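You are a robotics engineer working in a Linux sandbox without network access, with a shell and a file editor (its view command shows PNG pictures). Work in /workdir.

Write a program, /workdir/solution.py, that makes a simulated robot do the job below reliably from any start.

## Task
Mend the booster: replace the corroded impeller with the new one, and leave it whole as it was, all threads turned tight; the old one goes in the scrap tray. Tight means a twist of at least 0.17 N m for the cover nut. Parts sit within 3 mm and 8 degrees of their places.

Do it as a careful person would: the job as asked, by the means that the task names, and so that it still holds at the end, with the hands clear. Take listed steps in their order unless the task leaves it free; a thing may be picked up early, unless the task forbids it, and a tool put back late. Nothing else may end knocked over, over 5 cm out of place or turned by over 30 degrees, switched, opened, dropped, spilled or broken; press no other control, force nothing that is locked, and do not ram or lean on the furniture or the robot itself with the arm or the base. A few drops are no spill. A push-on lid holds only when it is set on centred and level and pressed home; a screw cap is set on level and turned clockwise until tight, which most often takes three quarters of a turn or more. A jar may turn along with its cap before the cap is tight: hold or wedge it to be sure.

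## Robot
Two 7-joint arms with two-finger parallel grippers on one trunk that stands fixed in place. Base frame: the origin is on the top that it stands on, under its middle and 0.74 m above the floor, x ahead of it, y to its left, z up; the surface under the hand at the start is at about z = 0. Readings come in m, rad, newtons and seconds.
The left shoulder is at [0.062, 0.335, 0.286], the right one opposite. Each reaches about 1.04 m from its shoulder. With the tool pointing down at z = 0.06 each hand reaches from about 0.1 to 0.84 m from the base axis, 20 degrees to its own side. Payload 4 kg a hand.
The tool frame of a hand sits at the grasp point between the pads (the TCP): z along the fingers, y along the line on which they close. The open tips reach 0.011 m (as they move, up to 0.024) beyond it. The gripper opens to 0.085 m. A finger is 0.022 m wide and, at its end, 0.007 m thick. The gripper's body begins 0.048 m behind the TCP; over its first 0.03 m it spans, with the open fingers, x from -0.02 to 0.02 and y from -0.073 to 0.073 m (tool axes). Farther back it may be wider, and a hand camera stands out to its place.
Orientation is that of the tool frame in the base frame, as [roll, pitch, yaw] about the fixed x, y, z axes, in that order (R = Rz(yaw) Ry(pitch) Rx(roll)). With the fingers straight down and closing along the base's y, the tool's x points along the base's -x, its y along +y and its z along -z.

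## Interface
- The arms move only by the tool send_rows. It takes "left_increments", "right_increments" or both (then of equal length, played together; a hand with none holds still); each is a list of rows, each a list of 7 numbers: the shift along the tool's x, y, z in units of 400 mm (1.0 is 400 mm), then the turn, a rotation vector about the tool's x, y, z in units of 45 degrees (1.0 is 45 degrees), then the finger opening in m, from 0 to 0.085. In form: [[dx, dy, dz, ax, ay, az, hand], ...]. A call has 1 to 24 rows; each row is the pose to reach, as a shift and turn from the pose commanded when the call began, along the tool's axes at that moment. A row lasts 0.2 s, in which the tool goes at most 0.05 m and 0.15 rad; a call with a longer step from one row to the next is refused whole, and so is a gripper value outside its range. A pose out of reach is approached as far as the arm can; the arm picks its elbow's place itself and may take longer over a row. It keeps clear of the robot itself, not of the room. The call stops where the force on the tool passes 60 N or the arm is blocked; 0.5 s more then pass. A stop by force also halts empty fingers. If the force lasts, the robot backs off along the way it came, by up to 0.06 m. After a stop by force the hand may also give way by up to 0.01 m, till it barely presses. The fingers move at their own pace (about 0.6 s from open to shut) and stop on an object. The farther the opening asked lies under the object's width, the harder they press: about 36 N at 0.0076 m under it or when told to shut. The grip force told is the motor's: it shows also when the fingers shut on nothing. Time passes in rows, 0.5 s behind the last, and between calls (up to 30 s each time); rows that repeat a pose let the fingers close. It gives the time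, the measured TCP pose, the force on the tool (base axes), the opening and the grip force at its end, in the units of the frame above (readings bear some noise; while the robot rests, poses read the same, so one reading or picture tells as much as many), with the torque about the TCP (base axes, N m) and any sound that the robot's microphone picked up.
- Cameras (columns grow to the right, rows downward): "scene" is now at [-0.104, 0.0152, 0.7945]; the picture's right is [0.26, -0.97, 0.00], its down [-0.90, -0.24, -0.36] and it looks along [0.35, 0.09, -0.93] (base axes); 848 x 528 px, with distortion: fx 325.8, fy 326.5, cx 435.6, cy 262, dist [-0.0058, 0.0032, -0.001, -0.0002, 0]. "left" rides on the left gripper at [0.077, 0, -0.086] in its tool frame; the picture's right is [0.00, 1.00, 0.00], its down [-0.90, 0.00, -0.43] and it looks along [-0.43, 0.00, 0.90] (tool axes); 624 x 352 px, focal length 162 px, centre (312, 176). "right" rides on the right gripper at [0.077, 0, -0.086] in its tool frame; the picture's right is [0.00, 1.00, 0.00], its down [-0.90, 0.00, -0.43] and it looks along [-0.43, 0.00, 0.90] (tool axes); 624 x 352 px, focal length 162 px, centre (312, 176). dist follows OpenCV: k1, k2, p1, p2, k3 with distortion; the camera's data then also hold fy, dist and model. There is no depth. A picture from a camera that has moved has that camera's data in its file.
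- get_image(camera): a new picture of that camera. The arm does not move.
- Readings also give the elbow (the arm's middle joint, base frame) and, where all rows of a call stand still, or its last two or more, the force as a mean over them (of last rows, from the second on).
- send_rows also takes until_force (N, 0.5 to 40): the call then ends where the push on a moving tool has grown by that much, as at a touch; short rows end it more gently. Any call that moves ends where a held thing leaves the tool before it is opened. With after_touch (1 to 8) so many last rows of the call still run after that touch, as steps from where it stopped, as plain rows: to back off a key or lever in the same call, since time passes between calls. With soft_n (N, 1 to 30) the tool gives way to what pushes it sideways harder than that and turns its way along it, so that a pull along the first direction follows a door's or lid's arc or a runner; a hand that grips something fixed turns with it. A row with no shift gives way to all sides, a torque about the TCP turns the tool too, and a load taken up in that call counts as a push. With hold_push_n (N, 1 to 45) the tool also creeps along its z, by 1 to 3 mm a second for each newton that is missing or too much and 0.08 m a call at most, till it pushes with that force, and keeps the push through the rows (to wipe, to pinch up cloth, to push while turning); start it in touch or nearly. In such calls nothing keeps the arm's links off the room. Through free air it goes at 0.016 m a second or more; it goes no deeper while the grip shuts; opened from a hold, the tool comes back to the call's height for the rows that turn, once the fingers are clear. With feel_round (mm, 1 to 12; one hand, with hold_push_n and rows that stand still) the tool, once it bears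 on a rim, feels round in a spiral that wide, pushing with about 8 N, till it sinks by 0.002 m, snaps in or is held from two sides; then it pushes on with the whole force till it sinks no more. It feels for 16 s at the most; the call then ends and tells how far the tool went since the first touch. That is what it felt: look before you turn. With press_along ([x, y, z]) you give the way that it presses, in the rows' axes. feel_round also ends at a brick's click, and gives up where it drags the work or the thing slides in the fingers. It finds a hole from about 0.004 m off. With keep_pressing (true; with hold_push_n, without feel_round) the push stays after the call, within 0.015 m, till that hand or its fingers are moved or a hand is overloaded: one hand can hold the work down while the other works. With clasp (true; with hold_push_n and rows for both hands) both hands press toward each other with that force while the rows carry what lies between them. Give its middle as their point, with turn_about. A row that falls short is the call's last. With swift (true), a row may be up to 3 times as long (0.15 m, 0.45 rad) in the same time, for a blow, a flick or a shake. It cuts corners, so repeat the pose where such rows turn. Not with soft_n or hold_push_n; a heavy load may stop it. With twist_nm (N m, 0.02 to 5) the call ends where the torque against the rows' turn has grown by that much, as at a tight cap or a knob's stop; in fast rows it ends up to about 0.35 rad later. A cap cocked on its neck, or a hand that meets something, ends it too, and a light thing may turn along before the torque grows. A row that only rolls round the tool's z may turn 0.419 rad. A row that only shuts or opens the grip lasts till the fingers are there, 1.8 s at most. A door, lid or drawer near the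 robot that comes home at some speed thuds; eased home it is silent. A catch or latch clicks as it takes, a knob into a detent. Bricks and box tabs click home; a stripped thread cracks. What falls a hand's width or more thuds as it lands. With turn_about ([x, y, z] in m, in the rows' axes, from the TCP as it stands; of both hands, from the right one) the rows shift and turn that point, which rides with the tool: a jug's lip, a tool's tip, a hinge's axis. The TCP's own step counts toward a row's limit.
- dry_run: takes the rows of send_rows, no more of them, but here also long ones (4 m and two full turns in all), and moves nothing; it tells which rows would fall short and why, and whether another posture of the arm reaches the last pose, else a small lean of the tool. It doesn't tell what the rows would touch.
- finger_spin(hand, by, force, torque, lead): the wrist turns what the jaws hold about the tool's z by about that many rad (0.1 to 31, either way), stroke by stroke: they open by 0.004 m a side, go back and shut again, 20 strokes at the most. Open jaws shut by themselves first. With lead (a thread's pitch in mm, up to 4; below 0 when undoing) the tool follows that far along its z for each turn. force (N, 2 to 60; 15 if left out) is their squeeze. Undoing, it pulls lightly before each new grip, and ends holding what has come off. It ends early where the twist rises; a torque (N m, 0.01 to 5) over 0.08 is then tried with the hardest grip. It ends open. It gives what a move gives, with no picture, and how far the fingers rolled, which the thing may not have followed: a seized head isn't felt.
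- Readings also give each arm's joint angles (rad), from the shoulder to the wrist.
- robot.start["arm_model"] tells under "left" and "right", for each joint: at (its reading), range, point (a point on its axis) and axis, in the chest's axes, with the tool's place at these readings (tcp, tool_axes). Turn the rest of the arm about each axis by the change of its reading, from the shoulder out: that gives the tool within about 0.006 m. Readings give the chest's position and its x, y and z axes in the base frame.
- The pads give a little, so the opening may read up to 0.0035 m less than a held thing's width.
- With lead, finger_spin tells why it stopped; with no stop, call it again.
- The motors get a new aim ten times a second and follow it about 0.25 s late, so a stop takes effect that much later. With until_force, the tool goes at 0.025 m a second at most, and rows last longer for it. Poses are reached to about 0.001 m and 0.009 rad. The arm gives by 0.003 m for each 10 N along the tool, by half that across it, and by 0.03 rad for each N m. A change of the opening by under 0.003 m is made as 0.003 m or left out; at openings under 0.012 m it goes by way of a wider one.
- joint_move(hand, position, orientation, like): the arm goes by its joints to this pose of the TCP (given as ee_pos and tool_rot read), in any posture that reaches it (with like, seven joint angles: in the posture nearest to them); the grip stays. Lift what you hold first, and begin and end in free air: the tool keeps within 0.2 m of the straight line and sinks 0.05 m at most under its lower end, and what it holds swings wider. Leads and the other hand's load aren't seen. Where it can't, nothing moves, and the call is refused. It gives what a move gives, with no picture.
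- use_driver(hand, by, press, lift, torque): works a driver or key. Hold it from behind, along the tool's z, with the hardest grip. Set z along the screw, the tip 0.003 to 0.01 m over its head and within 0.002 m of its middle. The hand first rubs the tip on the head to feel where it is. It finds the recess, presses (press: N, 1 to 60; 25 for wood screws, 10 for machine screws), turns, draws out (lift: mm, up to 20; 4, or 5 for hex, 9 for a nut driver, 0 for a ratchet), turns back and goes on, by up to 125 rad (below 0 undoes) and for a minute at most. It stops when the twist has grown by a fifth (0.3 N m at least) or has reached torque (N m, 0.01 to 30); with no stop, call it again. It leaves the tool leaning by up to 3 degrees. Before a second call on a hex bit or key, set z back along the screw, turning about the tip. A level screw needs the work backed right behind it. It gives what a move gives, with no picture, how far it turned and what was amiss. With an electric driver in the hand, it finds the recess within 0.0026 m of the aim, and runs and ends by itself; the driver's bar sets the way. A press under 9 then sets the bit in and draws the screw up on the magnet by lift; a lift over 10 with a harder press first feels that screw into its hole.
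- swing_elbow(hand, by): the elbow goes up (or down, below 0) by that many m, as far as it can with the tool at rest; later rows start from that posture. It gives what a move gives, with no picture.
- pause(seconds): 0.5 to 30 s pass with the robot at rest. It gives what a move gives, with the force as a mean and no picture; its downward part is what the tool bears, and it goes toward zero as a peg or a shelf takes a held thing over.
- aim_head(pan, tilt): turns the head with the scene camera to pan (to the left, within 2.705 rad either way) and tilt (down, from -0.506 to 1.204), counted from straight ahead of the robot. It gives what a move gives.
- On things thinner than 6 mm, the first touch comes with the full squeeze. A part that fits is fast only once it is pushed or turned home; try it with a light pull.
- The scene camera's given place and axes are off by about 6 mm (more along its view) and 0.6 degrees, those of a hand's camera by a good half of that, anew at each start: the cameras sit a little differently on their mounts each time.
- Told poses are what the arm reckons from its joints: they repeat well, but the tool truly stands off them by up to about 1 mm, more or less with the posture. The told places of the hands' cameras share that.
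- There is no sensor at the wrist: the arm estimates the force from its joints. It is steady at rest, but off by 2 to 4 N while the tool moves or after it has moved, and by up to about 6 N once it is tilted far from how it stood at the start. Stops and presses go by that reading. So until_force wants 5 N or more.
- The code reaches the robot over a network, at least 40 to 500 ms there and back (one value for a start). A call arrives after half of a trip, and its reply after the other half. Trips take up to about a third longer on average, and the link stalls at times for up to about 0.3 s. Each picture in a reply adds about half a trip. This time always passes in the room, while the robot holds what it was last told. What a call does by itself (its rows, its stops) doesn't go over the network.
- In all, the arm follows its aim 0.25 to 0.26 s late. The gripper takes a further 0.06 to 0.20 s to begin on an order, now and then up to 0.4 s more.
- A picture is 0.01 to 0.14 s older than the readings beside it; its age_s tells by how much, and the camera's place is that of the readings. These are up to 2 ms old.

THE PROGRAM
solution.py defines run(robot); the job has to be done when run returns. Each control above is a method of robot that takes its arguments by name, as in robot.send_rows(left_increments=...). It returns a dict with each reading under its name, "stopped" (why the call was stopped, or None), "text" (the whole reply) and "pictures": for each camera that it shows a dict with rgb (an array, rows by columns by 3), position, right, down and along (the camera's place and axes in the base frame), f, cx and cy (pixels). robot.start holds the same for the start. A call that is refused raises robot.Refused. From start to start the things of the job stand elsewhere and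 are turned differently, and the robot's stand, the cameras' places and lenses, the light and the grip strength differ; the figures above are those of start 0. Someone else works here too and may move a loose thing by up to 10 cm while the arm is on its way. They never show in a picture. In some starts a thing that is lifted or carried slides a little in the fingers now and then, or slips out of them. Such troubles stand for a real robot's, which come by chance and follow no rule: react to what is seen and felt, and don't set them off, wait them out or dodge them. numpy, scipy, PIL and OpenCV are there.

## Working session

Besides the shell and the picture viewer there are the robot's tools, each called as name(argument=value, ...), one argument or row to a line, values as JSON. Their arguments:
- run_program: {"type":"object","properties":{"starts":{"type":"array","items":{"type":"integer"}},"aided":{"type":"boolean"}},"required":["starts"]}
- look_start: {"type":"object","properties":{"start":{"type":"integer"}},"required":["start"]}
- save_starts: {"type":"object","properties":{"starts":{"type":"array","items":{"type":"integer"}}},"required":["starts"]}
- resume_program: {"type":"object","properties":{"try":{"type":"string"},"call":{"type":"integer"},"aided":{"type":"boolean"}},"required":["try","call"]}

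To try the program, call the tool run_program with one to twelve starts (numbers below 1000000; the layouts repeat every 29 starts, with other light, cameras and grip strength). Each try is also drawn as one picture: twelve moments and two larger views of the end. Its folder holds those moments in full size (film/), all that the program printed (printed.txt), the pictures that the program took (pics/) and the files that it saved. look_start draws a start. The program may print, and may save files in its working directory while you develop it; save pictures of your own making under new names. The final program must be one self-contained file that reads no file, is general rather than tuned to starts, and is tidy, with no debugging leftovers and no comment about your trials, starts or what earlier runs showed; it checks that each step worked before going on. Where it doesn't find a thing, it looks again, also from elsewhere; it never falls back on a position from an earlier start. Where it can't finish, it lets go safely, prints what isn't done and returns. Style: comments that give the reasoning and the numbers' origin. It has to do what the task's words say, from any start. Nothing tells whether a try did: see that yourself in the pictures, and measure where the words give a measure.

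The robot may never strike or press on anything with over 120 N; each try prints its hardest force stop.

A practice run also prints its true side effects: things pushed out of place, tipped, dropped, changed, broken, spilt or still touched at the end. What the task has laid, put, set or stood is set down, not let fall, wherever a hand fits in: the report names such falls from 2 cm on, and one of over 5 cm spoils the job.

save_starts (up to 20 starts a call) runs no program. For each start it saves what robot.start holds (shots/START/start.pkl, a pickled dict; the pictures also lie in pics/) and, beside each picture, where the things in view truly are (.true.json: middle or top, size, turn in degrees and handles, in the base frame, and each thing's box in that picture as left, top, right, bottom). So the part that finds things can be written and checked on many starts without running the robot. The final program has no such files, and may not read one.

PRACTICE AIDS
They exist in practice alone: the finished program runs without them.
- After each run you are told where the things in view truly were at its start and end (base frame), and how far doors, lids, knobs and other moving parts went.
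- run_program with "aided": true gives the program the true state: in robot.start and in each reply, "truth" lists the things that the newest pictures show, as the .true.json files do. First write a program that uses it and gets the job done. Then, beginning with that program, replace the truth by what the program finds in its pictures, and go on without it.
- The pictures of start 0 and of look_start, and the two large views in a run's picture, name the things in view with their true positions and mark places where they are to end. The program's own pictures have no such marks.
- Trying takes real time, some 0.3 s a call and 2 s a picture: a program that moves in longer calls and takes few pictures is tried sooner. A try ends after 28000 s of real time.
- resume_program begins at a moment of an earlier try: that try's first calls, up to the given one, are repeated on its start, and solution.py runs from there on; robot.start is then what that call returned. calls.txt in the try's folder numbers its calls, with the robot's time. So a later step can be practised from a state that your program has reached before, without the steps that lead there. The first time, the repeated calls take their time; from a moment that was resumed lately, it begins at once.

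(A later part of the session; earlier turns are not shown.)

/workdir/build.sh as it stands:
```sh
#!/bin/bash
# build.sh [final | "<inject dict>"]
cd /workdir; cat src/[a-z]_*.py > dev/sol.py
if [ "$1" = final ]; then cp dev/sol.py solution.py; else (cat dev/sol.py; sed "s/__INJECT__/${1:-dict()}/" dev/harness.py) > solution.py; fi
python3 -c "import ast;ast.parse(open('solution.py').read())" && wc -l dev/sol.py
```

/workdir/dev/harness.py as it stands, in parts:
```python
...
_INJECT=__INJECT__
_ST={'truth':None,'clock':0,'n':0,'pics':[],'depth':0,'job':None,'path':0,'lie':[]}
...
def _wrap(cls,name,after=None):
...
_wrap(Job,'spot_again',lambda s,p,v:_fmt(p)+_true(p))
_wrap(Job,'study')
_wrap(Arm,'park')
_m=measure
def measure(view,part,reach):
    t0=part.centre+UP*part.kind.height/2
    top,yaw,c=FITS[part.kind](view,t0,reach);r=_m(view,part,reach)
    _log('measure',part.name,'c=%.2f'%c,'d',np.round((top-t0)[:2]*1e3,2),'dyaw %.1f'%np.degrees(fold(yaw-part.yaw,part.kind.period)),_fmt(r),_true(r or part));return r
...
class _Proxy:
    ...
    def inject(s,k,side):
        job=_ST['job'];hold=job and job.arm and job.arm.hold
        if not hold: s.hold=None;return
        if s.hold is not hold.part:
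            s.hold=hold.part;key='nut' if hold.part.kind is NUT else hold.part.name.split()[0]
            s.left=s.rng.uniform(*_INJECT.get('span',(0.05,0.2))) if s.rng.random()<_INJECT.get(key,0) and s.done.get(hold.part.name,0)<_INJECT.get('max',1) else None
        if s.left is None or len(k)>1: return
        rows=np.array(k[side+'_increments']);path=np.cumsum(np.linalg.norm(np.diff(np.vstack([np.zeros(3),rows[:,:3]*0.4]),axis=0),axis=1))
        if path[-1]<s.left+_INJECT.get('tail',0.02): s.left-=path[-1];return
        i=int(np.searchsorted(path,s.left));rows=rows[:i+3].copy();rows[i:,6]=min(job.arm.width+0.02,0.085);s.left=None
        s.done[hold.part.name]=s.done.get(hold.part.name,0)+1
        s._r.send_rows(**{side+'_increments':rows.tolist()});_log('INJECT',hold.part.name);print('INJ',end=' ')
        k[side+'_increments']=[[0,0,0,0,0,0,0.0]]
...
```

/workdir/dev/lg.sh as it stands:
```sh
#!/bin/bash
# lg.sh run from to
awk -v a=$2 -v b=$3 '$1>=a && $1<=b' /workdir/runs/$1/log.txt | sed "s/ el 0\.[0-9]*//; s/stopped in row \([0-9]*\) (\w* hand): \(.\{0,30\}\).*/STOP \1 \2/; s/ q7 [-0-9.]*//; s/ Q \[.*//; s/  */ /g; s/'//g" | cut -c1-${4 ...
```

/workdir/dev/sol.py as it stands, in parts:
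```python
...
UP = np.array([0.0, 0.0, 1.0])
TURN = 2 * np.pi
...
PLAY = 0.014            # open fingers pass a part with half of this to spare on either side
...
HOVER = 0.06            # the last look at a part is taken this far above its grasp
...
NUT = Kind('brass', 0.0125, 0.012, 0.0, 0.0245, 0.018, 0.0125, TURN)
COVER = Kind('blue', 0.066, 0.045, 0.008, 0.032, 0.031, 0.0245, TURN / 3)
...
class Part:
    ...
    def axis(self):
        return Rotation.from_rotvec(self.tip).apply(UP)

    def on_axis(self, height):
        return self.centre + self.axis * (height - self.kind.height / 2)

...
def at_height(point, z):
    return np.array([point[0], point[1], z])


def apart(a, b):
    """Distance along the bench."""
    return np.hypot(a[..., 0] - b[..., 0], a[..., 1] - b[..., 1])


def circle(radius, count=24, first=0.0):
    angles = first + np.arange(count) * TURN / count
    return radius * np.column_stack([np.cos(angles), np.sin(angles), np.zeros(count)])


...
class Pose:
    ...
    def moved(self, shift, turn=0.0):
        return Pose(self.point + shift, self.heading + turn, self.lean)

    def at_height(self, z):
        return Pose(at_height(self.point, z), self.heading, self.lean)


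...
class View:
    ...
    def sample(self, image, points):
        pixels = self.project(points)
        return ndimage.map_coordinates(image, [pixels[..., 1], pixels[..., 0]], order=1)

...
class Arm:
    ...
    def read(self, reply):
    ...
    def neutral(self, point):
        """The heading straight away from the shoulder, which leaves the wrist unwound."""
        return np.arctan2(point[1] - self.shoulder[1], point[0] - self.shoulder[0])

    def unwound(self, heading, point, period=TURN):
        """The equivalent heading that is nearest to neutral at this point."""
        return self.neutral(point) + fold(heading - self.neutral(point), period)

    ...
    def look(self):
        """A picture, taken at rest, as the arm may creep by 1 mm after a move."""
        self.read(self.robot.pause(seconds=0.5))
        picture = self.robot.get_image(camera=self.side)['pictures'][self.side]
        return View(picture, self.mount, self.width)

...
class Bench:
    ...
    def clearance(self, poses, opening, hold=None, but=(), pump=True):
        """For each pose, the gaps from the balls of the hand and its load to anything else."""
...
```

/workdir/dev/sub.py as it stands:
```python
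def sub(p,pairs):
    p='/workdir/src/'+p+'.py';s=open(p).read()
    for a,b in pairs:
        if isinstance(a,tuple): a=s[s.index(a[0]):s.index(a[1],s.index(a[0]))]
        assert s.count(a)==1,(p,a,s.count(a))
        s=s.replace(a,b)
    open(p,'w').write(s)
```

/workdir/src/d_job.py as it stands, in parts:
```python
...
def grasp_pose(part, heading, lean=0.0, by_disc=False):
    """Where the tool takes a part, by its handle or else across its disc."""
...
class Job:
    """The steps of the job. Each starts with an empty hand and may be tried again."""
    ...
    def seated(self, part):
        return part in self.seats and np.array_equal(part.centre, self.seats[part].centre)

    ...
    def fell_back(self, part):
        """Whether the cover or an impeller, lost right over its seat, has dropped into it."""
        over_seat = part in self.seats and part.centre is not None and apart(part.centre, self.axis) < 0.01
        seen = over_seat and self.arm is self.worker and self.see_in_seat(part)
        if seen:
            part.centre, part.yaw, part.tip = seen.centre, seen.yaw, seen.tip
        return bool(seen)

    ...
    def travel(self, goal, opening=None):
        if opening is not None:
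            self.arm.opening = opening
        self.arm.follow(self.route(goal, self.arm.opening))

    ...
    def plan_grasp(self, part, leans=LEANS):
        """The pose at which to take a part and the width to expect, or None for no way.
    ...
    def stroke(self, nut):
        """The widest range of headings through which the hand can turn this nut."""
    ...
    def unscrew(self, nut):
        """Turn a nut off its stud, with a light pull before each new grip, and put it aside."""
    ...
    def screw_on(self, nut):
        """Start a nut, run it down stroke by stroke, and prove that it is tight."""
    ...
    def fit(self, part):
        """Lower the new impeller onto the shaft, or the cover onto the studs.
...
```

View /workdir/v/a.png

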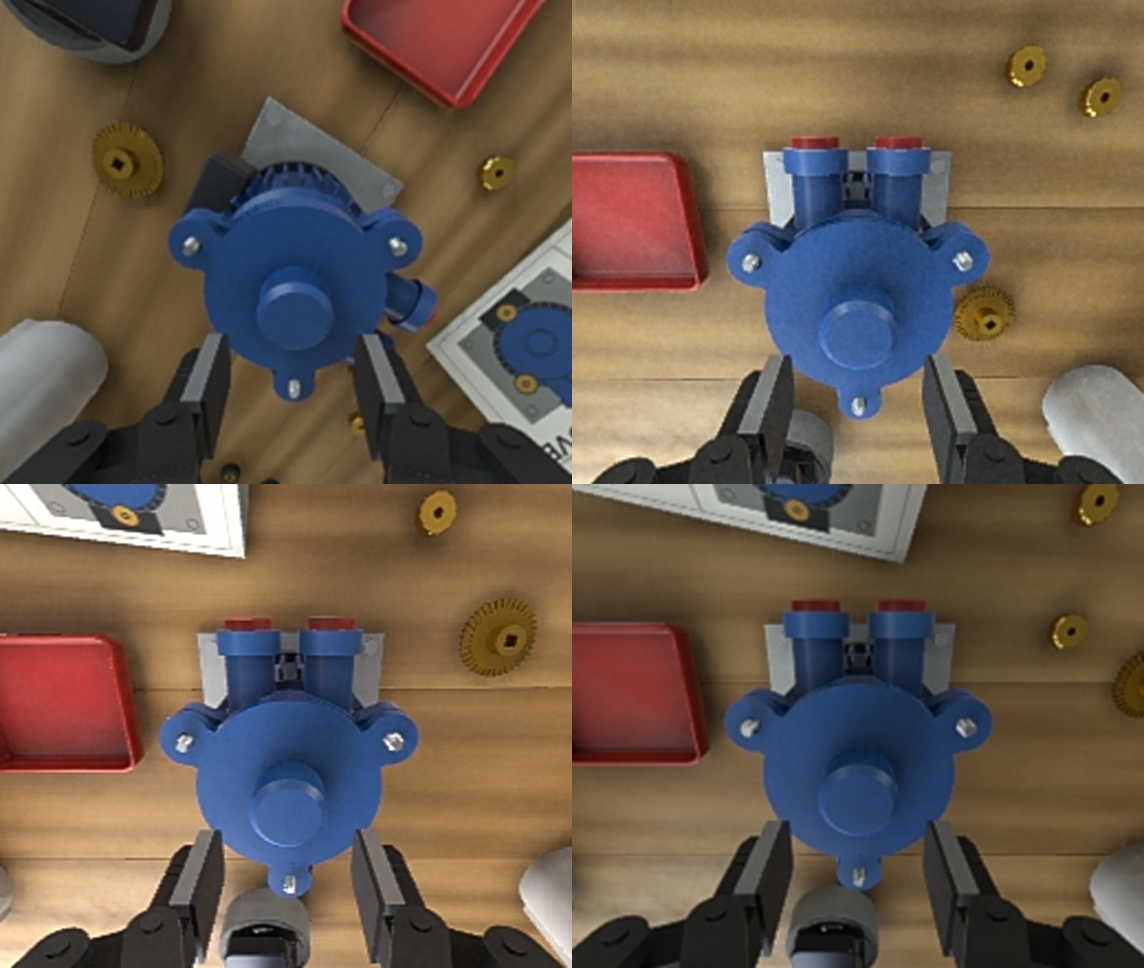

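```bash
cd /workdir && cp dev/src_026/d_job.py src/d_job.py && python3 - <<'E'
import sys;sys.path.insert(0,'dev')
from sub import sub
sub('d_job',[
('''    def search(self, part):
''','''    def fell_back(self, part):
        """Whether the cover or an impeller that was lost over its seat has dropped into it."""
        if apart(part.centre, self.axis) > 0.01 or self.arm.bad_grasps or self.arm != self.worker:
            return False
        self.hover_over_seat(part)
        view, seat = self.arm.look(), self.seats[part]
        if part is self.cover:
            # The studs fill its holes there, so it is known by hiding the impeller.
            plate = seat.on_axis(COVER.ledge) + circle(0.025)
            back = view.sample(view.colours['blue'], plate).mean() > 0.9
        else:
            back = measure(view, seat, 0.003) is not None
        if back:
            part.centre, part.yaw, part.tip = seat.centre, seat.yaw, seat.tip
        return back

    def search(self, part):
'''),
('''                plan = self.search(part) and (part is self.tray or self.plan_grasp(part))
''','''                found = self.fell_back(part) or self.search(part)
                plan = found and (part is self.tray or self.plan_grasp(part))
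'''),
('''            grasp, width = plan
            self.travel(grasp.moved(UP * HOVER), width + PLAY + 0.006)
''','''            stud = self.stud_under(part)
            if stud is not None:
                # A nut that drops onto a stud takes the thread again, and must not be pulled.
                part.centre, part.tip = at_height(stud, part.centre[2]), np.zeros(3)
                self.unscrew(part)
                continue
            grasp, width = plan
            self.travel(grasp.moved(UP * HOVER), width + PLAY + 0.006)
'''),
('''    def use(self, arm):
''','''    def stud_under(self, part):
        """The place of the stud on which this part stands about upright, if any."""
        studs = [self.seats[nut].centre for nut in self.nuts] if part.axis[2] > 0.9 else []
        return next((stud for stud in studs if apart(stud, part.centre) < 0.003), None)

    def use(self, arm):
'''),
('''        """The widest range of headings through which the hand can turn this nut."""
        seat = self.seats[nut]
        headings = self.arm.neutral(seat.centre) + np.linspace(-2.25, 2.25, 46)
        gaps = self.bench.clearance([grasp_pose(seat, heading) for heading in headings],
''','''        """The widest range of headings through which the hand can turn a nut on its stud."""
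        headings = self.arm.neutral(nut.centre) + np.linspace(-2.25, 2.25, 46)
        gaps = self.bench.clearance([grasp_pose(nut, heading) for heading in headings],
'''),
('''        if not self.seated(nut):
            return
        arm, (first, last) = self.arm, self.stroke(nut)
''','''        arm, (first, last) = self.arm, self.stroke(nut)
'''),
('''    def start_nut(self, nut, first, last):
''','''    def take_off(self, nut):
        if self.seated(nut):
            self.unscrew(nut)

    def start_nut(self, nut, first, last):
'''),
('''        arm, seat, (first, last) = self.arm, self.seats[nut], self.stroke(nut)
''','''        arm, seat = self.arm, self.seats[nut]
        first, last = self.stroke(seat)
'''),
("lambda nut=nut: self.unscrew(nut)","partial(self.take_off, nut)"),
("lambda part=part: self.fit(part)","partial(self.fit, part)"),
("lambda nut=nut: self.screw_on(nut)","partial(self.screw_on, nut)"),
('''    def draw_off(self, part, heading):
''','''    def hover_over_seat(self, part):
        """Go to just above a part's seat, turned square to it. Returns the heading."""
        seat = self.seats[part]
        heading = self.arm.unwound(seat.yaw + TURN / 2, self.axis, part.kind.period)
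        self.travel(grasp_pose(seat, heading).moved(UP * 0.035), part.kind.width + PLAY)
        return heading

    def draw_off(self, part, heading):
'''),
('''            heading = self.arm.unwound(self.cover.yaw + TURN / 2, self.axis)
            self.travel(grasp_pose(self.cover, heading).moved(UP * 0.035), COVER.width + PLAY)
            self.draw_off(self.cover, heading)
''','''            self.draw_off(self.cover, self.hover_over_seat(self.cover))
'''),
('''            heading = arm.unwound(old.yaw, self.axis, TURN / 4)
            self.travel(grasp_pose(old, heading).moved(UP * 0.035), old.kind.width + PLAY)
''','''            heading = self.hover_over_seat(old)
'''),
])
sub('a_head',[("from itertools import","from functools import partial\nfrom itertools import")])
E
grep -n "def retrieve" -A48 src/d_job.py; dev/lg.sh 027_start87 505 545 170 | grep -v " pic \|plan_grasp"
```

```text
326:    def retrieve(self, part):
327-        """Find a stray part and move it till it stands upright where the working arm can take it.
328-
329-        One new grip turns it by up to 1.9 rad, so one that lies upside down may need two. The
330-        other arm fetches what the working arm cannot see, reach, or grip in three tries.
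331-        """
332-        for _ in range(6):
333-            for arm in sorted(self.arms, key=lambda a: (len(a.bad_grasps) // 3, a != self.worker)):
334-                self.use(arm)
335-                found = self.fell_back(part) or self.search(part)
336-                plan = found and (part is self.tray or self.plan_grasp(part))
337-                if plan:
338-                    break
339-            else:
340-                raise Lost(f'the {part.name} is lost or out of reach')
341-            if part is self.tray or arm is self.worker and self.stands_well(part):
342-                self.bad_spots.append(part.centre)
343-                part.centre, part.tip = at_height(part.centre, part.kind.height / 2), np.zeros(3)
344-                return self.strays.remove(part)
345-            stud = self.stud_under(part)
346-            if stud is not None:
347-                # A nut that drops onto a stud takes the thread again, and must not be pulled.
348-                part.centre, part.tip = at_height(stud, part.centre[2]), np.zeros(3)
349-                self.unscrew(part)
350-                continue
351-            grasp, width = plan
352-            self.travel(grasp.moved(UP * HOVER), width + PLAY + 0.006)
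353-            self.grip(part, grasp, width)
354-            if part is self.old and arm is self.worker and self.tray not in self.strays:
355-                self.lay_in_tray()
356-                return self.strays.remove(part)
357-            self.put_aside()
358-        raise Trouble(f'the {part.name} will not stand upright')
359-
360-    def stands_well(self, part):
361-        """Upright on the bench, and not at a spot that has been given its chance already."""
362-        return (part.axis[2] > 0.98 and part.base < 0.003 and not self.in_tray(part)
363-                and all(apart(part.centre, spot) > 0.01 for spot in self.bad_spots))
364-
365-    def stud_under(self, part):
366-        """The place of the stud on which this part stands about upright, if any."""
367-        studs = [self.seats[nut].centre for nut in self.nuts] if part.axis[2] > 0.9 else []
368-        return next((stud for stud in studs if apart(stud, part.centre) < 0.003), None)
369-
370-    def use(self, arm):
371-        if arm is not self.arm:
372-            self.arm.park()
373-            self.arm = arm
374-
 506 1018.6 go r 17 [ 0.2391 -0.0692 0.2572] h-1.003 F [-0.6, 0.3, 0.9] Tz 0.1 w 0.0849 0.1 
 508 1018.6 fit_lie 4 (<cover [ 0.2009 -0.0895 0.1525] 53.8 axis [ 0.11 -0.29 0.95]>,0.396) base 0.1172 TRUE d=[ 0.2 -9.5 -13.5] yaw -90.0 tilt 0 7.9s
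 508 1018.6 < study (<cover [ 0.2009 -0.0895 0.1525] 53.8 axis [ 0.11 -0.29 0.95]>,0.396) 
 510 1032.2 go r 16 [ 0.3995 -0.4268 0.3387] h-0.285 F [-0.9, 3.4, -1.8] Tz 0.21 w 0.0849 0.0 
 512 1032.2 > study <cover [ 0.1996 -0.0798 0.0155] 299.6> <cover [ 0.1712 -0.0878 0.1255] 0.0>
 513 1032.2 dry right hand would fall short: row 14, 15 (row 14: the arm would meet the robots body; short by 0.001 m and 0.192 rad; another posture of the arm reaches th
 514 1032.2 dry right hand would fall short: row 13, 14 (row 13: the arm would meet the robots body; short by 0.002 m and 0.297 rad; another posture of the arm reaches th
 515 1032.2 dry right hand would fall short: row 13, 14 (row 13: the arm would meet the robots body; short by 0.002 m and 0.297 rad; another posture of the arm reaches th
 517 1040.0 go r 21 [ 0.222 -0.0988 0.34 ] h2.226 F [0.2, 0.7, -1.0] Tz 0.14 w 0.0849 0.2 
 518 1042.3 go r 8 [ 0.1529 -0.0801 0.2255] h2.756 F [-1.4, 1.8, 0.6] Tz 0.17 w 0.0849 0.1 
 522 1047.2 go r 13 [ 0.1537 -0.0293 0.2856] h1.864 F [-0.4, 0.9, -2.4] Tz 0.14 w 0.0849 0.1 
 526 1053.0 go r 17 [ 0.2261 -0.0612 0.2851] h0.450 F [-1.4, 1.0, 0.2] Tz 0.12 w 0.0849 0.1 
 530 1059.0 go r 17 [ 0.2071 -0.1376 0.2858] h-0.941 F [-0.4, 1.0, 0.0] Tz 0.11 w 0.0849 0.0 
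 532 1059.0 fit_lie 4 (<cover [ 0.1925 -0.0891 0.15 ] 50.6 axis [-0.19 -0.33 0.92]>,0.557) base 0.1183 TRUE d=[ -8.2 -9.1 -16. ] yaw -90.0 tilt 0 7.7s
 532 1059.0 < study (<cover [ 0.1925 -0.0891 0.15 ] 50.6 axis [-0.19 -0.33 0.92]>,0.557) 
 532 1059.0 < search True 
 534 1073.4 go r 21 [ 0.1906 -0.0924 0.2369] h1.039 F [-1.9, 0.9, 0.1] Tz 0.1 w 0.0519 0.1 
 534 1073.4 > grip <cover [ 0.1925 -0.0891 0.15 ] 290.6 axis [-0.19 -0.33 0.92]> ([ 0.191 -0.092 0.177] h1.04 l0.00) 0.032
 535 1074.3 go r 1 [ 0.1914 -0.0918 0.2372] h1.030 F [-1.4, 1.2, -1.0] Tz 0.12 w 0.0519 0.2 
 536 1075.2 go r 1 [ 0.1904 -0.092 0.2363] h1.038 F [-0.7, 0.7, 0.0] Tz 0.09 w 0.0519 0.0 
 537 1078.9 go r 15 [ 0.1905 -0.0916 0.1784] h1.037 F [-0.2, -0.6, 7.8] Tz 0.21 w 0.0519 1.2 {until_force: 10}
 538 1080.6 go r 1 [ 0.1926 -0.0923 0.1813] h1.037 F [1.7, -2.2, 11.4] Tz -0.09 w 0.0324 41.1 
 538 1080.6 > put_aside
 538 1080.6 > set_down .. ..
 540 1086.2 go r 21 [ 0.443 -0.1921 0.3155] h-0.733 F [0.7, 2.6, -3.5] Tz -0.12 w 0.0321 37.4 
 541 1090.3 go r 17 [ 0.5013 -0.2681 0.0851] h-1.245 F [-0.8, 2.7, -4.3] Tz 0.18 w 0.0315 37.2 
 542 1092.7 go r 13 [ 0.5019 -0.267 0.0496] h-1.244 F [-2.3, 1.6, 1.1] Tz 0.12 w 0.0 34.8 {until_force: 6} STOP 10 the held thing left the tool; 
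 542 1092.7 !! set_down Astray the cover slipped out of the hand
 542 1092.7 > back_off
 543 1093.8 go r 1 [ 0.502 -0.2673 0.0497] h-1.244 F [-2.4, 1.7, 1.2] Tz 0.11 w 0.0141 0.0 
 543 1093.8 > park
 544 1098.7 go r 20 [ 0.3945 -0.4286 0.4257] h-0.290 F [0.0, 1.0, -1.5] Tz 0.15 w 0.0141 0.1 
 545 1099.9 go r 0 [ 0.3949 -0.4283 0.4255] h-0.290 F [-0.2, 1.0, -1.7] Tz 0.16 w 0.0141 0.0 {jm: 1}
 545 1099.9 > retrieve <cover [ 0.4988 -0.2578 0.0155] 159.9 axis [-0.19 -0.33 0.92]>
 545 1099.9 > search <cover [ 0.4988 -0.2578 0.0155] 159.9 axis [-0.19 -0.33 0.92]>
 545 1099.9 > fell_back <cover [ 0.4988 -0.2578 0.0155] 159.9 axis [-0.19 -0.33 0.92]>
 545 1099.9 < fell_back False 
```

```bash
cd /workdir && python3 - <<'E'
import sys;sys.path.insert(0,'dev')
from sub import sub
sub('d_job',[
('''        if apart(part.centre, self.axis) > 0.01 or self.arm.bad_grasps or self.arm != self.worker:
            return False
''','''        likely = part.kind is not NUT and apart(part.centre, self.axis) < 0.01
        if not likely or self.arm is not self.worker or self.arm.bad_grasps:
            return False
''')])
E
./build.sh "dict(cover=1,corroded=0.6,nut=0.6,max=1,span=(0.001,0.02),tail=0.0,seed=3)"
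```

```text
1559 dev/sol.py
```

run_program(
  starts=[90,91,92,93],
  aided=true,
)

```text
start 90: the program ran to its end; ended at 1264 s after 663 calls; force stops 0; side effects: none; picture: runs/028_start90/film.png
truly, at the start (base frame, m): new impeller middle [0.269, -0.274, 0.012], turned -157.0 degrees; pump cover middle [0.239, -0.03, 0.166], turned -90.0 degrees; cover nut middle [0.277, -0.077, 0.167], turned -90.0 degrees; cover nut middle [0.277, 0.017, 0.167], turned -90.0 degrees; cover nut middle [0.196, -0.03, 0.167], turned -90.0 degrees; booster scrap top [0.26, 0.17, 0.004], turned -90.0 degrees; leaflet middle [0.489, 0.126, 0.133], turned -101.0 degrees; scrap tray middle [0.26, 0.17, 0.014], turned -90.0 degrees
truly, at the end (base frame, m): new impeller middle [0.25, -0.03, 0.153], turned 180.0 degrees; pump cover middle [0.24, -0.03, 0.166], turned -90.0 degrees; cover nut middle [0.277, -0.077, 0.167], turned -50.0 degrees; cover nut middle [0.277, 0.017, 0.167], turned 131.0 degrees; cover nut middle [0.196, -0.03, 0.167], turned 127.0 degrees; corroded impeller middle [0.261, 0.171, 0.016], turned -81.0 degrees; booster scrap top [0.26, 0.17, 0.004], turned -90.0 degrees; green slat middle [0.373, -0.485, 0.033], turned -90.0 degrees; white slat middle [0.415, -0.485, 0.033], turned -90.0 degrees; white slat middle [0.331, -0.485, 0.033], turned -90.0 degrees; white slat middle [0.289, -0.485, 0.033], turned -90.0 degrees; green slat middle [0.247, -0.485, 0.033], turned -90.0 degrees; thumb nut middle [0.396, -0.342, 0.008], turned -90.0 degrees; slat board middle [0.31, -0.485, 0.009], turned -90.0 degrees; thumb nut middle [0.339, -0.342, 0.008], turned -90.0 degrees; white slat middle [0.205, -0.485, 0.033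], turned -90.0 degrees
INJ 82 first nut slipped out of the hand; INJ 202 second nut slipped out of the hand; INJ 331 cover slipped out of the hand; INJ 389 corroded impeller slipped out of the hand; The booster is mended.
clock 1263.6

start 91: the program ran to its end; ended at 2031 s after 928 calls; force stops 0; side effects: none; picture: runs/028_start91/film.png
truly, at the start (base frame, m): new impeller middle [0.245, -0.198, 0.012], turned 1.0 degrees; pump cover middle [0.239, -0.03, 0.166], turned -90.0 degrees; cover nut middle [0.277, -0.077, 0.167], turned -90.0 degrees; cover nut middle [0.277, 0.017, 0.167], turned -90.0 degrees; cover nut middle [0.196, -0.03, 0.167], turned -90.0 degrees; booster scrap top [0.256, 0.113, 0.004], turned -175.0 degrees; leaflet middle [0.511, 0.146, 0.133], turned -77.0 degrees; scrap tray middle [0.256, 0.113, 0.014], turned -175.0 degrees; thumb nut middle [0.396, -0.342, 0.008], turned -90.0 degrees; thumb nut middle [0.339, -0.342, 0.008], turned -90.0 degrees; thumb nut middle [0.282, -0.342, 0.008], turned -90.0 degrees; thumb nut middle [0.225, -0.342, 0.008], turned -90.0 degrees; green slat middle [0.373, -0.485, 0.033], turned -90.0 degrees; white slat middle [0.415, -0.485, 0.033], turned -90.0 degrees; white slat middle [0.331, -0.485, 0.033], turned -90.0 degrees; white slat middle [0.289, -0.485, 0.033], turned -90.0 degrees
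truly, at the end (base frame, m): new impeller middle [0.25, -0.03, 0.153], turned 1.0 degrees; pump cover middle [0.24, -0.03, 0.166], turned -90.0 degrees; cover nut middle [0.277, -0.077, 0.167], turned -123.0 degrees; cover nut middle [0.277, 0.017, 0.167], turned 118.0 degrees; cover nut middle [0.196, -0.03, 0.167], turned 6.0 degrees; corroded impeller middle [0.257, 0.11, 0.016], turned -114.0 degrees; booster scrap top [0.256, 0.113, 0.004], turned -175.0 degrees; green slat middle [0.373, -0.485, 0.033], turned -90.0 degrees; white slat middle [0.415, -0.485, 0.033], turned -90.0 degrees; white slat middle [0.331, -0.485, 0.033], turned -90.0 degrees; white slat middle [0.289, -0.485, 0.033], turned -90.0 degrees; green slat middle [0.247, -0.485, 0.033], turned -90.0 degrees; thumb nut middle [0.396, -0.342, 0.008], turned -90.0 degrees; slat board middle [0.31, -0.485, 0.009], turned -90.0 degrees; thumb nut middle [0.339, -0.342, 0.008], turned -90.0 degrees; white slat middle [0.205, -0.485, 0.033], turned -90.0 degrees
INJ 78 first nut slipped out of the hand; INJ 198 second nut slipped out of the hand; 299 second nut slipped out of the hand; INJ 500 third nut slipped out of the hand; INJ 582 cover slipped out of the hand; 596 cover slipped out of the hand; 713 first nut is not between the fingers; 798 second nut slipped out of the hand; The booster is mended.
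clock 2030.4

start 92: the program ran to its end; ended at 1493 s after 720 calls; force stops 0; side effects: none; picture: runs/028_start92/film.png
truly, at the start (base frame, m): new impeller middle [0.11, -0.239, 0.012], turned 98.0 degrees; pump cover middle [0.139, -0.08, 0.166], turned -90.0 degrees; cover nut middle [0.177, -0.127, 0.167], turned -90.0 degrees; cover nut middle [0.177, -0.033, 0.167], turned -90.0 degrees; cover nut middle [0.096, -0.08, 0.167], turned -90.0 degrees; booster scrap top [0.16, 0.12, 0.004], turned -90.0 degrees; leaflet middle [0.434, 0.038, 0.133], turned -70.0 degrees; white slat middle [0.315, -0.535, 0.033], turned -90.0 degrees; green slat middle [0.273, -0.535, 0.033], turned -90.0 degrees; white slat middle [0.231, -0.535, 0.033], turned -90.0 degrees; white slat middle [0.189, -0.535, 0.033], turned -90.0 degrees; thumb nut middle [0.296, -0.392, 0.008], turned -90.0 degrees
truly, at the end (base frame, m): pump cover middle [0.139, -0.081, 0.166], turned -90.0 degrees; cover nut middle [0.177, -0.127, 0.167], turned 101.0 degrees; cover nut middle [0.177, -0.033, 0.167], turned 156.0 degrees; cover nut middle [0.096, -0.08, 0.167], turned 133.0 degrees; corroded impeller middle [0.16, 0.119, 0.016], turned -88.0 degrees; booster scrap top [0.16, 0.12, 0.004], turned -90.0 degrees; white slat middle [0.315, -0.535, 0.033], turned -90.0 degrees; green slat middle [0.273, -0.535, 0.033], turned -90.0 degrees; thumb nut middle [0.296, -0.392, 0.008], turned -90.0 degrees; white slat middle [0.231, -0.535, 0.033], turned -90.0 degrees; thumb nut middle [0.239, -0.392, 0.008], turned -90.0 degrees
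INJ 166 third nut slipped out of the hand; INJ 255 cover slipped out of the hand; INJ 318 corroded impeller slipped out of the hand; 404 first nut does not stand where it was seen; INJ 447 first nut slipped out of the hand; INJ 589 second nut slipped out of the hand; The booster is mended.
clock 1492.7

start 93: the program ran to its end; ended at 1259 s after 616 calls; force stops 0; side effects: none; picture: runs/028_start93/film.png
truly, at the start (base frame, m): new impeller middle [0.003, -0.126, 0.012], turned 123.0 degrees; pump cover middle [0.189, -0.08, 0.166], turned -90.0 degrees; cover nut middle [0.227, -0.127, 0.167], turned -90.0 degrees; cover nut middle [0.227, -0.033, 0.167], turned -90.0 degrees; cover nut middle [0.146, -0.08, 0.167], turned -90.0 degrees; booster scrap top [0.21, 0.12, 0.004], turned -90.0 degrees; leaflet middle [0.396, 0.036, 0.133], turned -94.0 degrees; thumb nut middle [0.346, -0.392, 0.008], turned -90.0 degrees; thumb nut middle [0.289, -0.392, 0.008], turned -90.0 degrees; thumb nut middle [0.232, -0.392, 0.008], turned -90.0 degrees; green slat middle [0.323, -0.535, 0.033], turned -90.0 degrees; thumb nut middle [0.175, -0.392, 0.008], turned -90.0 degrees; white slat middle [0.365, -0.535, 0.033], turned -90.0 degrees; white slat middle [0.281, -0.535, 0.033], turned -90.0 degrees; white slat middle [0.239, -0.535, 0.033], turned -90.0 degrees; green slat middle [0.197, -0.535, 0.033], turned -90.0 degrees
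truly, at the end (base frame, m): pump cover middle [0.189, -0.081, 0.166], turned -90.0 degrees; cover nut middle [0.227, -0.127, 0.167], turned 24.0 degrees; cover nut middle [0.227, -0.033, 0.167], turned 76.0 degrees; cover nut middle [0.146, -0.08, 0.167], turned 101.0 degrees; corroded impeller middle [0.211, 0.12, 0.016], turned -78.0 degrees; booster scrap top [0.21, 0.12, 0.004], turned -90.0 degrees; white slat middle [0.365, -0.535, 0.033], turned -90.0 degrees; green slat middle [0.323, -0.535, 0.033], turned -90.0 degrees; thumb nut middle [0.346, -0.392, 0.008], turned -90.0 degrees; white slat middle [0.281, -0.535, 0.033], turned -90.0 degrees; thumb nut middle [0.289, -0.392, 0.008], turned -90.0 degrees; white slat middle [0.239, -0.535, 0.033], turned -90.0 degrees; thumb nut middle [0.232, -0.392, 0.008], turned -90.0 degrees
INJ 237 cover slipped out of the hand; INJ 301 corroded impeller slipped out of the hand; INJ 395 first nut slipped out of the hand; INJ 485 second nut slipped out of the hand; The booster is mended.
clock 1259.1
```

```bash
cd /workdir; for s in 90 91 92 93; do echo == $s; grep -E "INJECT|!!|^ *[0-9]+ +[0-9.]+  > unscrew|< fell_back True|fit_lie" runs/028_start$s/log.txt | sed 's/  */ /g' | cut -c1-150 | head -44; done
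```

```text
== 90
 82 165.8 INJECT first nut
 82 168.4 !! set_down Astray the first nut slipped out of the hand
 116 217.2 fit_lie 4 (<first nut [ 0.1949 -0.0307 0.1735] 32.9 axis [0.12 0.05 0.99]>,1.167) base 0.1637 TRUE d=[-1.1 -0.7 0.5] yaw 56.0 tilt 0 2.4s
 117 217.2 > unscrew <first nut [ 0.1962 -0.0298 0.1735] 32.9>
 160 282.9 fit_lie 4 (<first nut [ 0.3913 -0.1898 0.0092] 39.9 axis [-0.02 0.02 1. ]>,1.197) base 0.0000 TRUE d=[0.3 0.2 0.2] yaw -32.0 tilt 0 2.4s
 202 383.2 INJECT second nut
 202 385.8 !! set_down Astray the second nut slipped out of the hand
 236 434.6 fit_lie 4 (<second nut [ 0.2767 -0.0775 0.1734] 24.2 axis [0.01 0.02 1. ]>,0.962) base 0.1642 TRUE d=[-0.3 -0.5 0.4] yaw 74.0 tilt 0 2.3s
 237 434.6 > unscrew <second nut [ 0.2771 -0.0768 0.1734] 24.2>
 279 497.3 fit_lie 4 (<second nut [ 0.3303 -0.1701 0.0092] 15.2 axis [0. 0.03 1. ]>,1.178) base 0.0000 TRUE d=[ 0.3 -0.1 0.2] yaw -175.0 tilt 0 2.6s
 331 621.9 INJECT cover
 331 624.8 !! lift_cover Astray the cover slipped out of the hand
 337 637.2 < fell_back True 
 380 701.7 fit_lie 4 (<cover [ 0.5697 -0.2105 0.0157] -6.6 axis [ 0. -0. 1.]>,1.117) base 0.0000 TRUE d=[ 0.5 0.3 -0.3] yaw -157.0 tilt 0 13.1s
 389 730.2 INJECT corroded impeller
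 389 732.5 !! scrap_old Astray the corroded impeller slipped out of the hand
 396 745.4 < fell_back True 
== 91
 78 192.1 INJECT first nut
 78 195.9 !! set_down Astray the first nut slipped out of the hand
 112 257.9 fit_lie 4 (<first nut [ 0.1962 -0.0305 0.1736] -5.8 axis [0.1 0.06 0.99]>,0.980) base 0.1639 TRUE d=[ 0.2 -0.5 0.6] yaw 59.0 tilt 0 2.2s
 113 257.9 > unscrew <first nut [ 0.1967 -0.0295 0.1736] -5.8>
 157 342.6 fit_lie 4 (<first nut [ 0.3915 -0.1298 0.0093] 59.3 axis [-0.03 0.02 1. ]>,1.152) base 0.0000 TRUE d=[0.5 0.2 0.3] yaw -165.0 tilt 0 2.6s
 198 458.9 INJECT second nut
 198 462.6 !! set_down Astray the second nut slipped out of the hand
 231 521.5 fit_lie 4 (<second nut [0.3249 0.0221 0.0122] 8.3 axis [0.92 0.39 0. ]>,0.548) base 0.0000 TRUE d=[ 1.9 1.1 -0.8] yaw -65.0 tilt 90 3.1s
 273 592.8 fit_lie 3 (<second nut [0.3273 0.0233 0.013 ] 104.5 axis [-0.96 -0.23 0.18]>,0.264) base 0.0001 TRUE d=[4.3 2.3 0. ] yaw -65.0 tilt 90 3.0s
 299 654.4 !! set_down Astray the second nut slipped out of the hand
 332 711.4 fit_lie 4 (<second nut [ 0.5994 -0.1437 0.0096] 26.7 axis [ 0. 0.05 -1. ]>,1.066) base 0.0000 TRUE d=[1.4 0.3 0.6] yaw -102.0 tilt 180 3.0s
 376 804.8 fit_lie 4 (<second nut [ 0.3326 -0.164 0.0122] 88.4 axis [-1. 0.08 -0. ]>,0.790) base 0.0000 TRUE d=[1.6 1. 0.2] yaw 81.0 tilt 90 3.2s
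 418 884.2 fit_lie 4 (<second nut [ 0.3321 -0.1682 0.0121] 8.8 axis [-0.65 0.23 0.72]>,0.819) base 0.0000 TRUE d=[ 1.1 -0.2 0.1] yaw 13.0 tilt 42 3.1s
 459 963.7 fit_lie 4 (<second nut [ 0.3304 -0.1692 0.0091] 8.7 axis [ 0. -0.01 1. ]>,1.043) base 0.0000 TRUE d=[ 0.4 -0.2 0.1] yaw 13.0 tilt 0 2.5s
 500 1078.8 INJECT third nut
 500 1082.5 !! set_down Astray the third nut slipped out of the hand
 534 1144.8 fit_lie 4 (<third nut [0.2779 0.0179 0.1735] -17.6 axis [-0.01 -0.13 0.99]>,0.971) base 0.1638 TRUE d=[0.9 0.9 0.5] yaw 70.0 tilt 0 2.7s
 535 1144.8 > unscrew <third nut [0.2779 0.0168 0.1735] -17.6>
 576 1223.5 fit_lie 4 (<third nut [ 0.4514 -0.1697 0.0091] 39.1 axis [0.01 0. 1. ]>,1.118) base 0.0000 TRUE d=[1.4 0.3 0.1] yaw -11.0 tilt 0 2.7s
 582 1239.8 INJECT cover
 582 1243.4 !! lift_cover Astray the cover slipped out of the hand
 588 1258.9 < fell_back True 
 596 1277.3 !! set_down Astray the cover slipped out of the hand
 629 1332.0 fit_lie 4 (<cover [ 0.5557 -0.243 0.0155] 26.8 axis [-0. 0. 1.]>,1.122) base 0.0000 TRUE d=[ 0.7 -0.1 -0.5] yaw -123.0 tilt 0 10.0s
 713 1494.1 !! grip Astray the first nut is not between the fingers
 746 1549.3 fit_lie 4 (<first nut [ 0.3838 -0.2013 0.009 ] -14.0 axis [ 0. -0. 1.]>,1.118) base 0.0000 TRUE d=[ 0.8 -0.3 0. ] yaw -165.0 tilt 0 3.0s
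 798 1701.7 !! start_nut Astray the second nut slipped out of the hand
 832 1760.8 fit_lie 4 (<second nut [ 0.3224 -0.1444 0.009 ] 22.7 axis [0. 0. 1.]>,1.087) base 0.0000 TRUE d=[1.4 0.6 0. ] yaw 55.0 tilt 0 3.6s
== 92
 166 416.7 INJECT third nut
 166 419.4 !! set_down Astray the third nut slipped out of the hand
 201 473.9 fit_lie 4 (<third nut [ 0.0952 -0.0802 0.1733] 3.5 axis [0.15 0.07 0.99]>,1.040) base 0.1634 TRUE d=[-0.8 -0.2 0.3] yaw 76.0 tilt 0 2.6s
 202 473.9 > unscrew <third nut [ 0.0967 -0.0796 0.1733] 3.5>
 246 546.0 fit_lie 4 (<third nut [ 0.3908 -0.3182 0.0093] 10.5 axis [ 0.04 -0. 1. ]>,1.182) base 0.0000 TRUE d=[ 0.8 -0.2 0.3] yaw -50.0 tilt 0 2.7s
 255 564.9 INJECT cover
 255 568.0 !! lift_cover Astray the cover slipped out of the hand
 263 588.6 < fell_back True 
 307 657.3 fit_lie 4 (<cover [ 0.4114 -0.4394 0.0155] 3.6 axis [-0. 0. 1.]>,0.841) base 0.0000 TRUE d=[ 0.6 -0.4 -0.5] yaw -147.0 tilt 0 11.6s
 318 685.9 INJECT corroded impeller
 318 689.1 !! scrap_old Astray the corroded impeller slipped out of the hand
 325 703.7 < fell_back True 
 404 837.7 !! pick Astray the first nut does not stand where it was seen
 436 885.4 fit_lie 4 (<first nut [ 0.2473 -0.2591 0.0092] 8.9 axis [-0.03 -0.01 1. ]>,0.925) base 0.0000 TRUE d=[ 1.3 -0.1 0.2] yaw -7.0 tilt 0 3.4s
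 447 903.1 INJECT first nut
 447 906.1 !! set_down Astray the first nut slipped out of the hand
 480 950.8 fit_lie 4 (<first nut [ 0.2463 -0.2589 0.0091] -34.9 axis [-0.02 0. 1. ]>,0.983) base 0.0000 TRUE d=[1.3 0.1 0.1] yaw -3.0 tilt 0 2.5s
 523 1020.7 fit_lie 4 (<first nut [ 0.3106 -0.1982 0.0091] 18.6 axis [0. 0.01 1. ]>,1.110) base 0.0000 TRUE d=[ 1.6 -0.2 0.1] yaw -76.0 tilt 0 2.9s
 589 1186.7 INJECT second nut
 589 1190.4 !! start_nut Astray the second nut slipped out of the hand
 623 1237.5 fit_lie 4 (<second nut [ 0.3508 -0.2585 0.0093] 18.5 axis [-0.02 0.03 1. ]>,1.072) base 0.0000 TRUE d=[ 0.8 -0.5 0.3] yaw -37.0 tilt 0 2.9
== 93
 237 482.1 INJECT cover
 237 485.2 !! lift_cover Astray the cover slipped out of the hand
 245 505.2 < fell_back True 
 290 572.9 fit_lie 4 (<cover [ 0.4807 -0.4206 0.0156] 1.8 axis [-0. -0. 1.]>,0.875) base 0.0000 TRUE d=[-0. 0.4 -0.4] yaw -148.0 tilt 0 15.1s
 301 606.6 INJECT corroded impeller
 301 609.6 !! scrap_old Astray the corroded impeller slipped out of the hand
 308 623.2 < fell_back True 
 395 764.0 INJECT first nut
 395 767.6 !! start_nut Astray the first nut slipped out of the hand
 429 812.3 fit_lie 4 (<first nut [ 0.3617 -0.2998 0.0091] 78.2 axis [-0.01 -0.01 1. ]>,1.272) base 0.0000 TRUE d=[-0.3 0.2 0.1] yaw -132.0 tilt 0 3.0s
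 485 951.4 INJECT second nut
 485 955.6 !! start_nut Astray the second nut slipped out of the hand
 518 1001.6 fit_lie 4 (<second nut [ 0.4396 -0.3016 0.0095] 15.6 axis [ 0.05 -0.07 1. ]>,1.341) base 0.0000 TRUE d=[-0.4 0.4 0.5] yaw -89.0 tilt 0 2.6
```

```bash
cd /workdir && sed -i 's/if apart(stud, part.centre) < 0.003), None)/if apart(stud, part.centre) < 0.004), None)/' src/d_job.py && python3 - <<'E'
h=open('dev/harness.py').read()
h=h.replace("""        if s.left is None or len(k)>1: return
""","""        if s.left is None or len(k)>1: return
        if _INJECT.get('late') and _ST.get('checked') is not hold: return
""")
h=h.replace("_wrap(Job,'study')","""_wrap(Job,'study')
_ch=Job.check_hold
def _ch2(self):
    _ch(self);_ST['checked']=self.arm.hold
Job.check_hold=_ch2""")
open('dev/harness.py','w').write(h)
E
./build.sh "dict(cover=1,new=1,nut=0.6,max=1,span=(0.001,0.026),tail=0.0,late=1,seed=4)"
```

```text
1559 dev/sol.py
```

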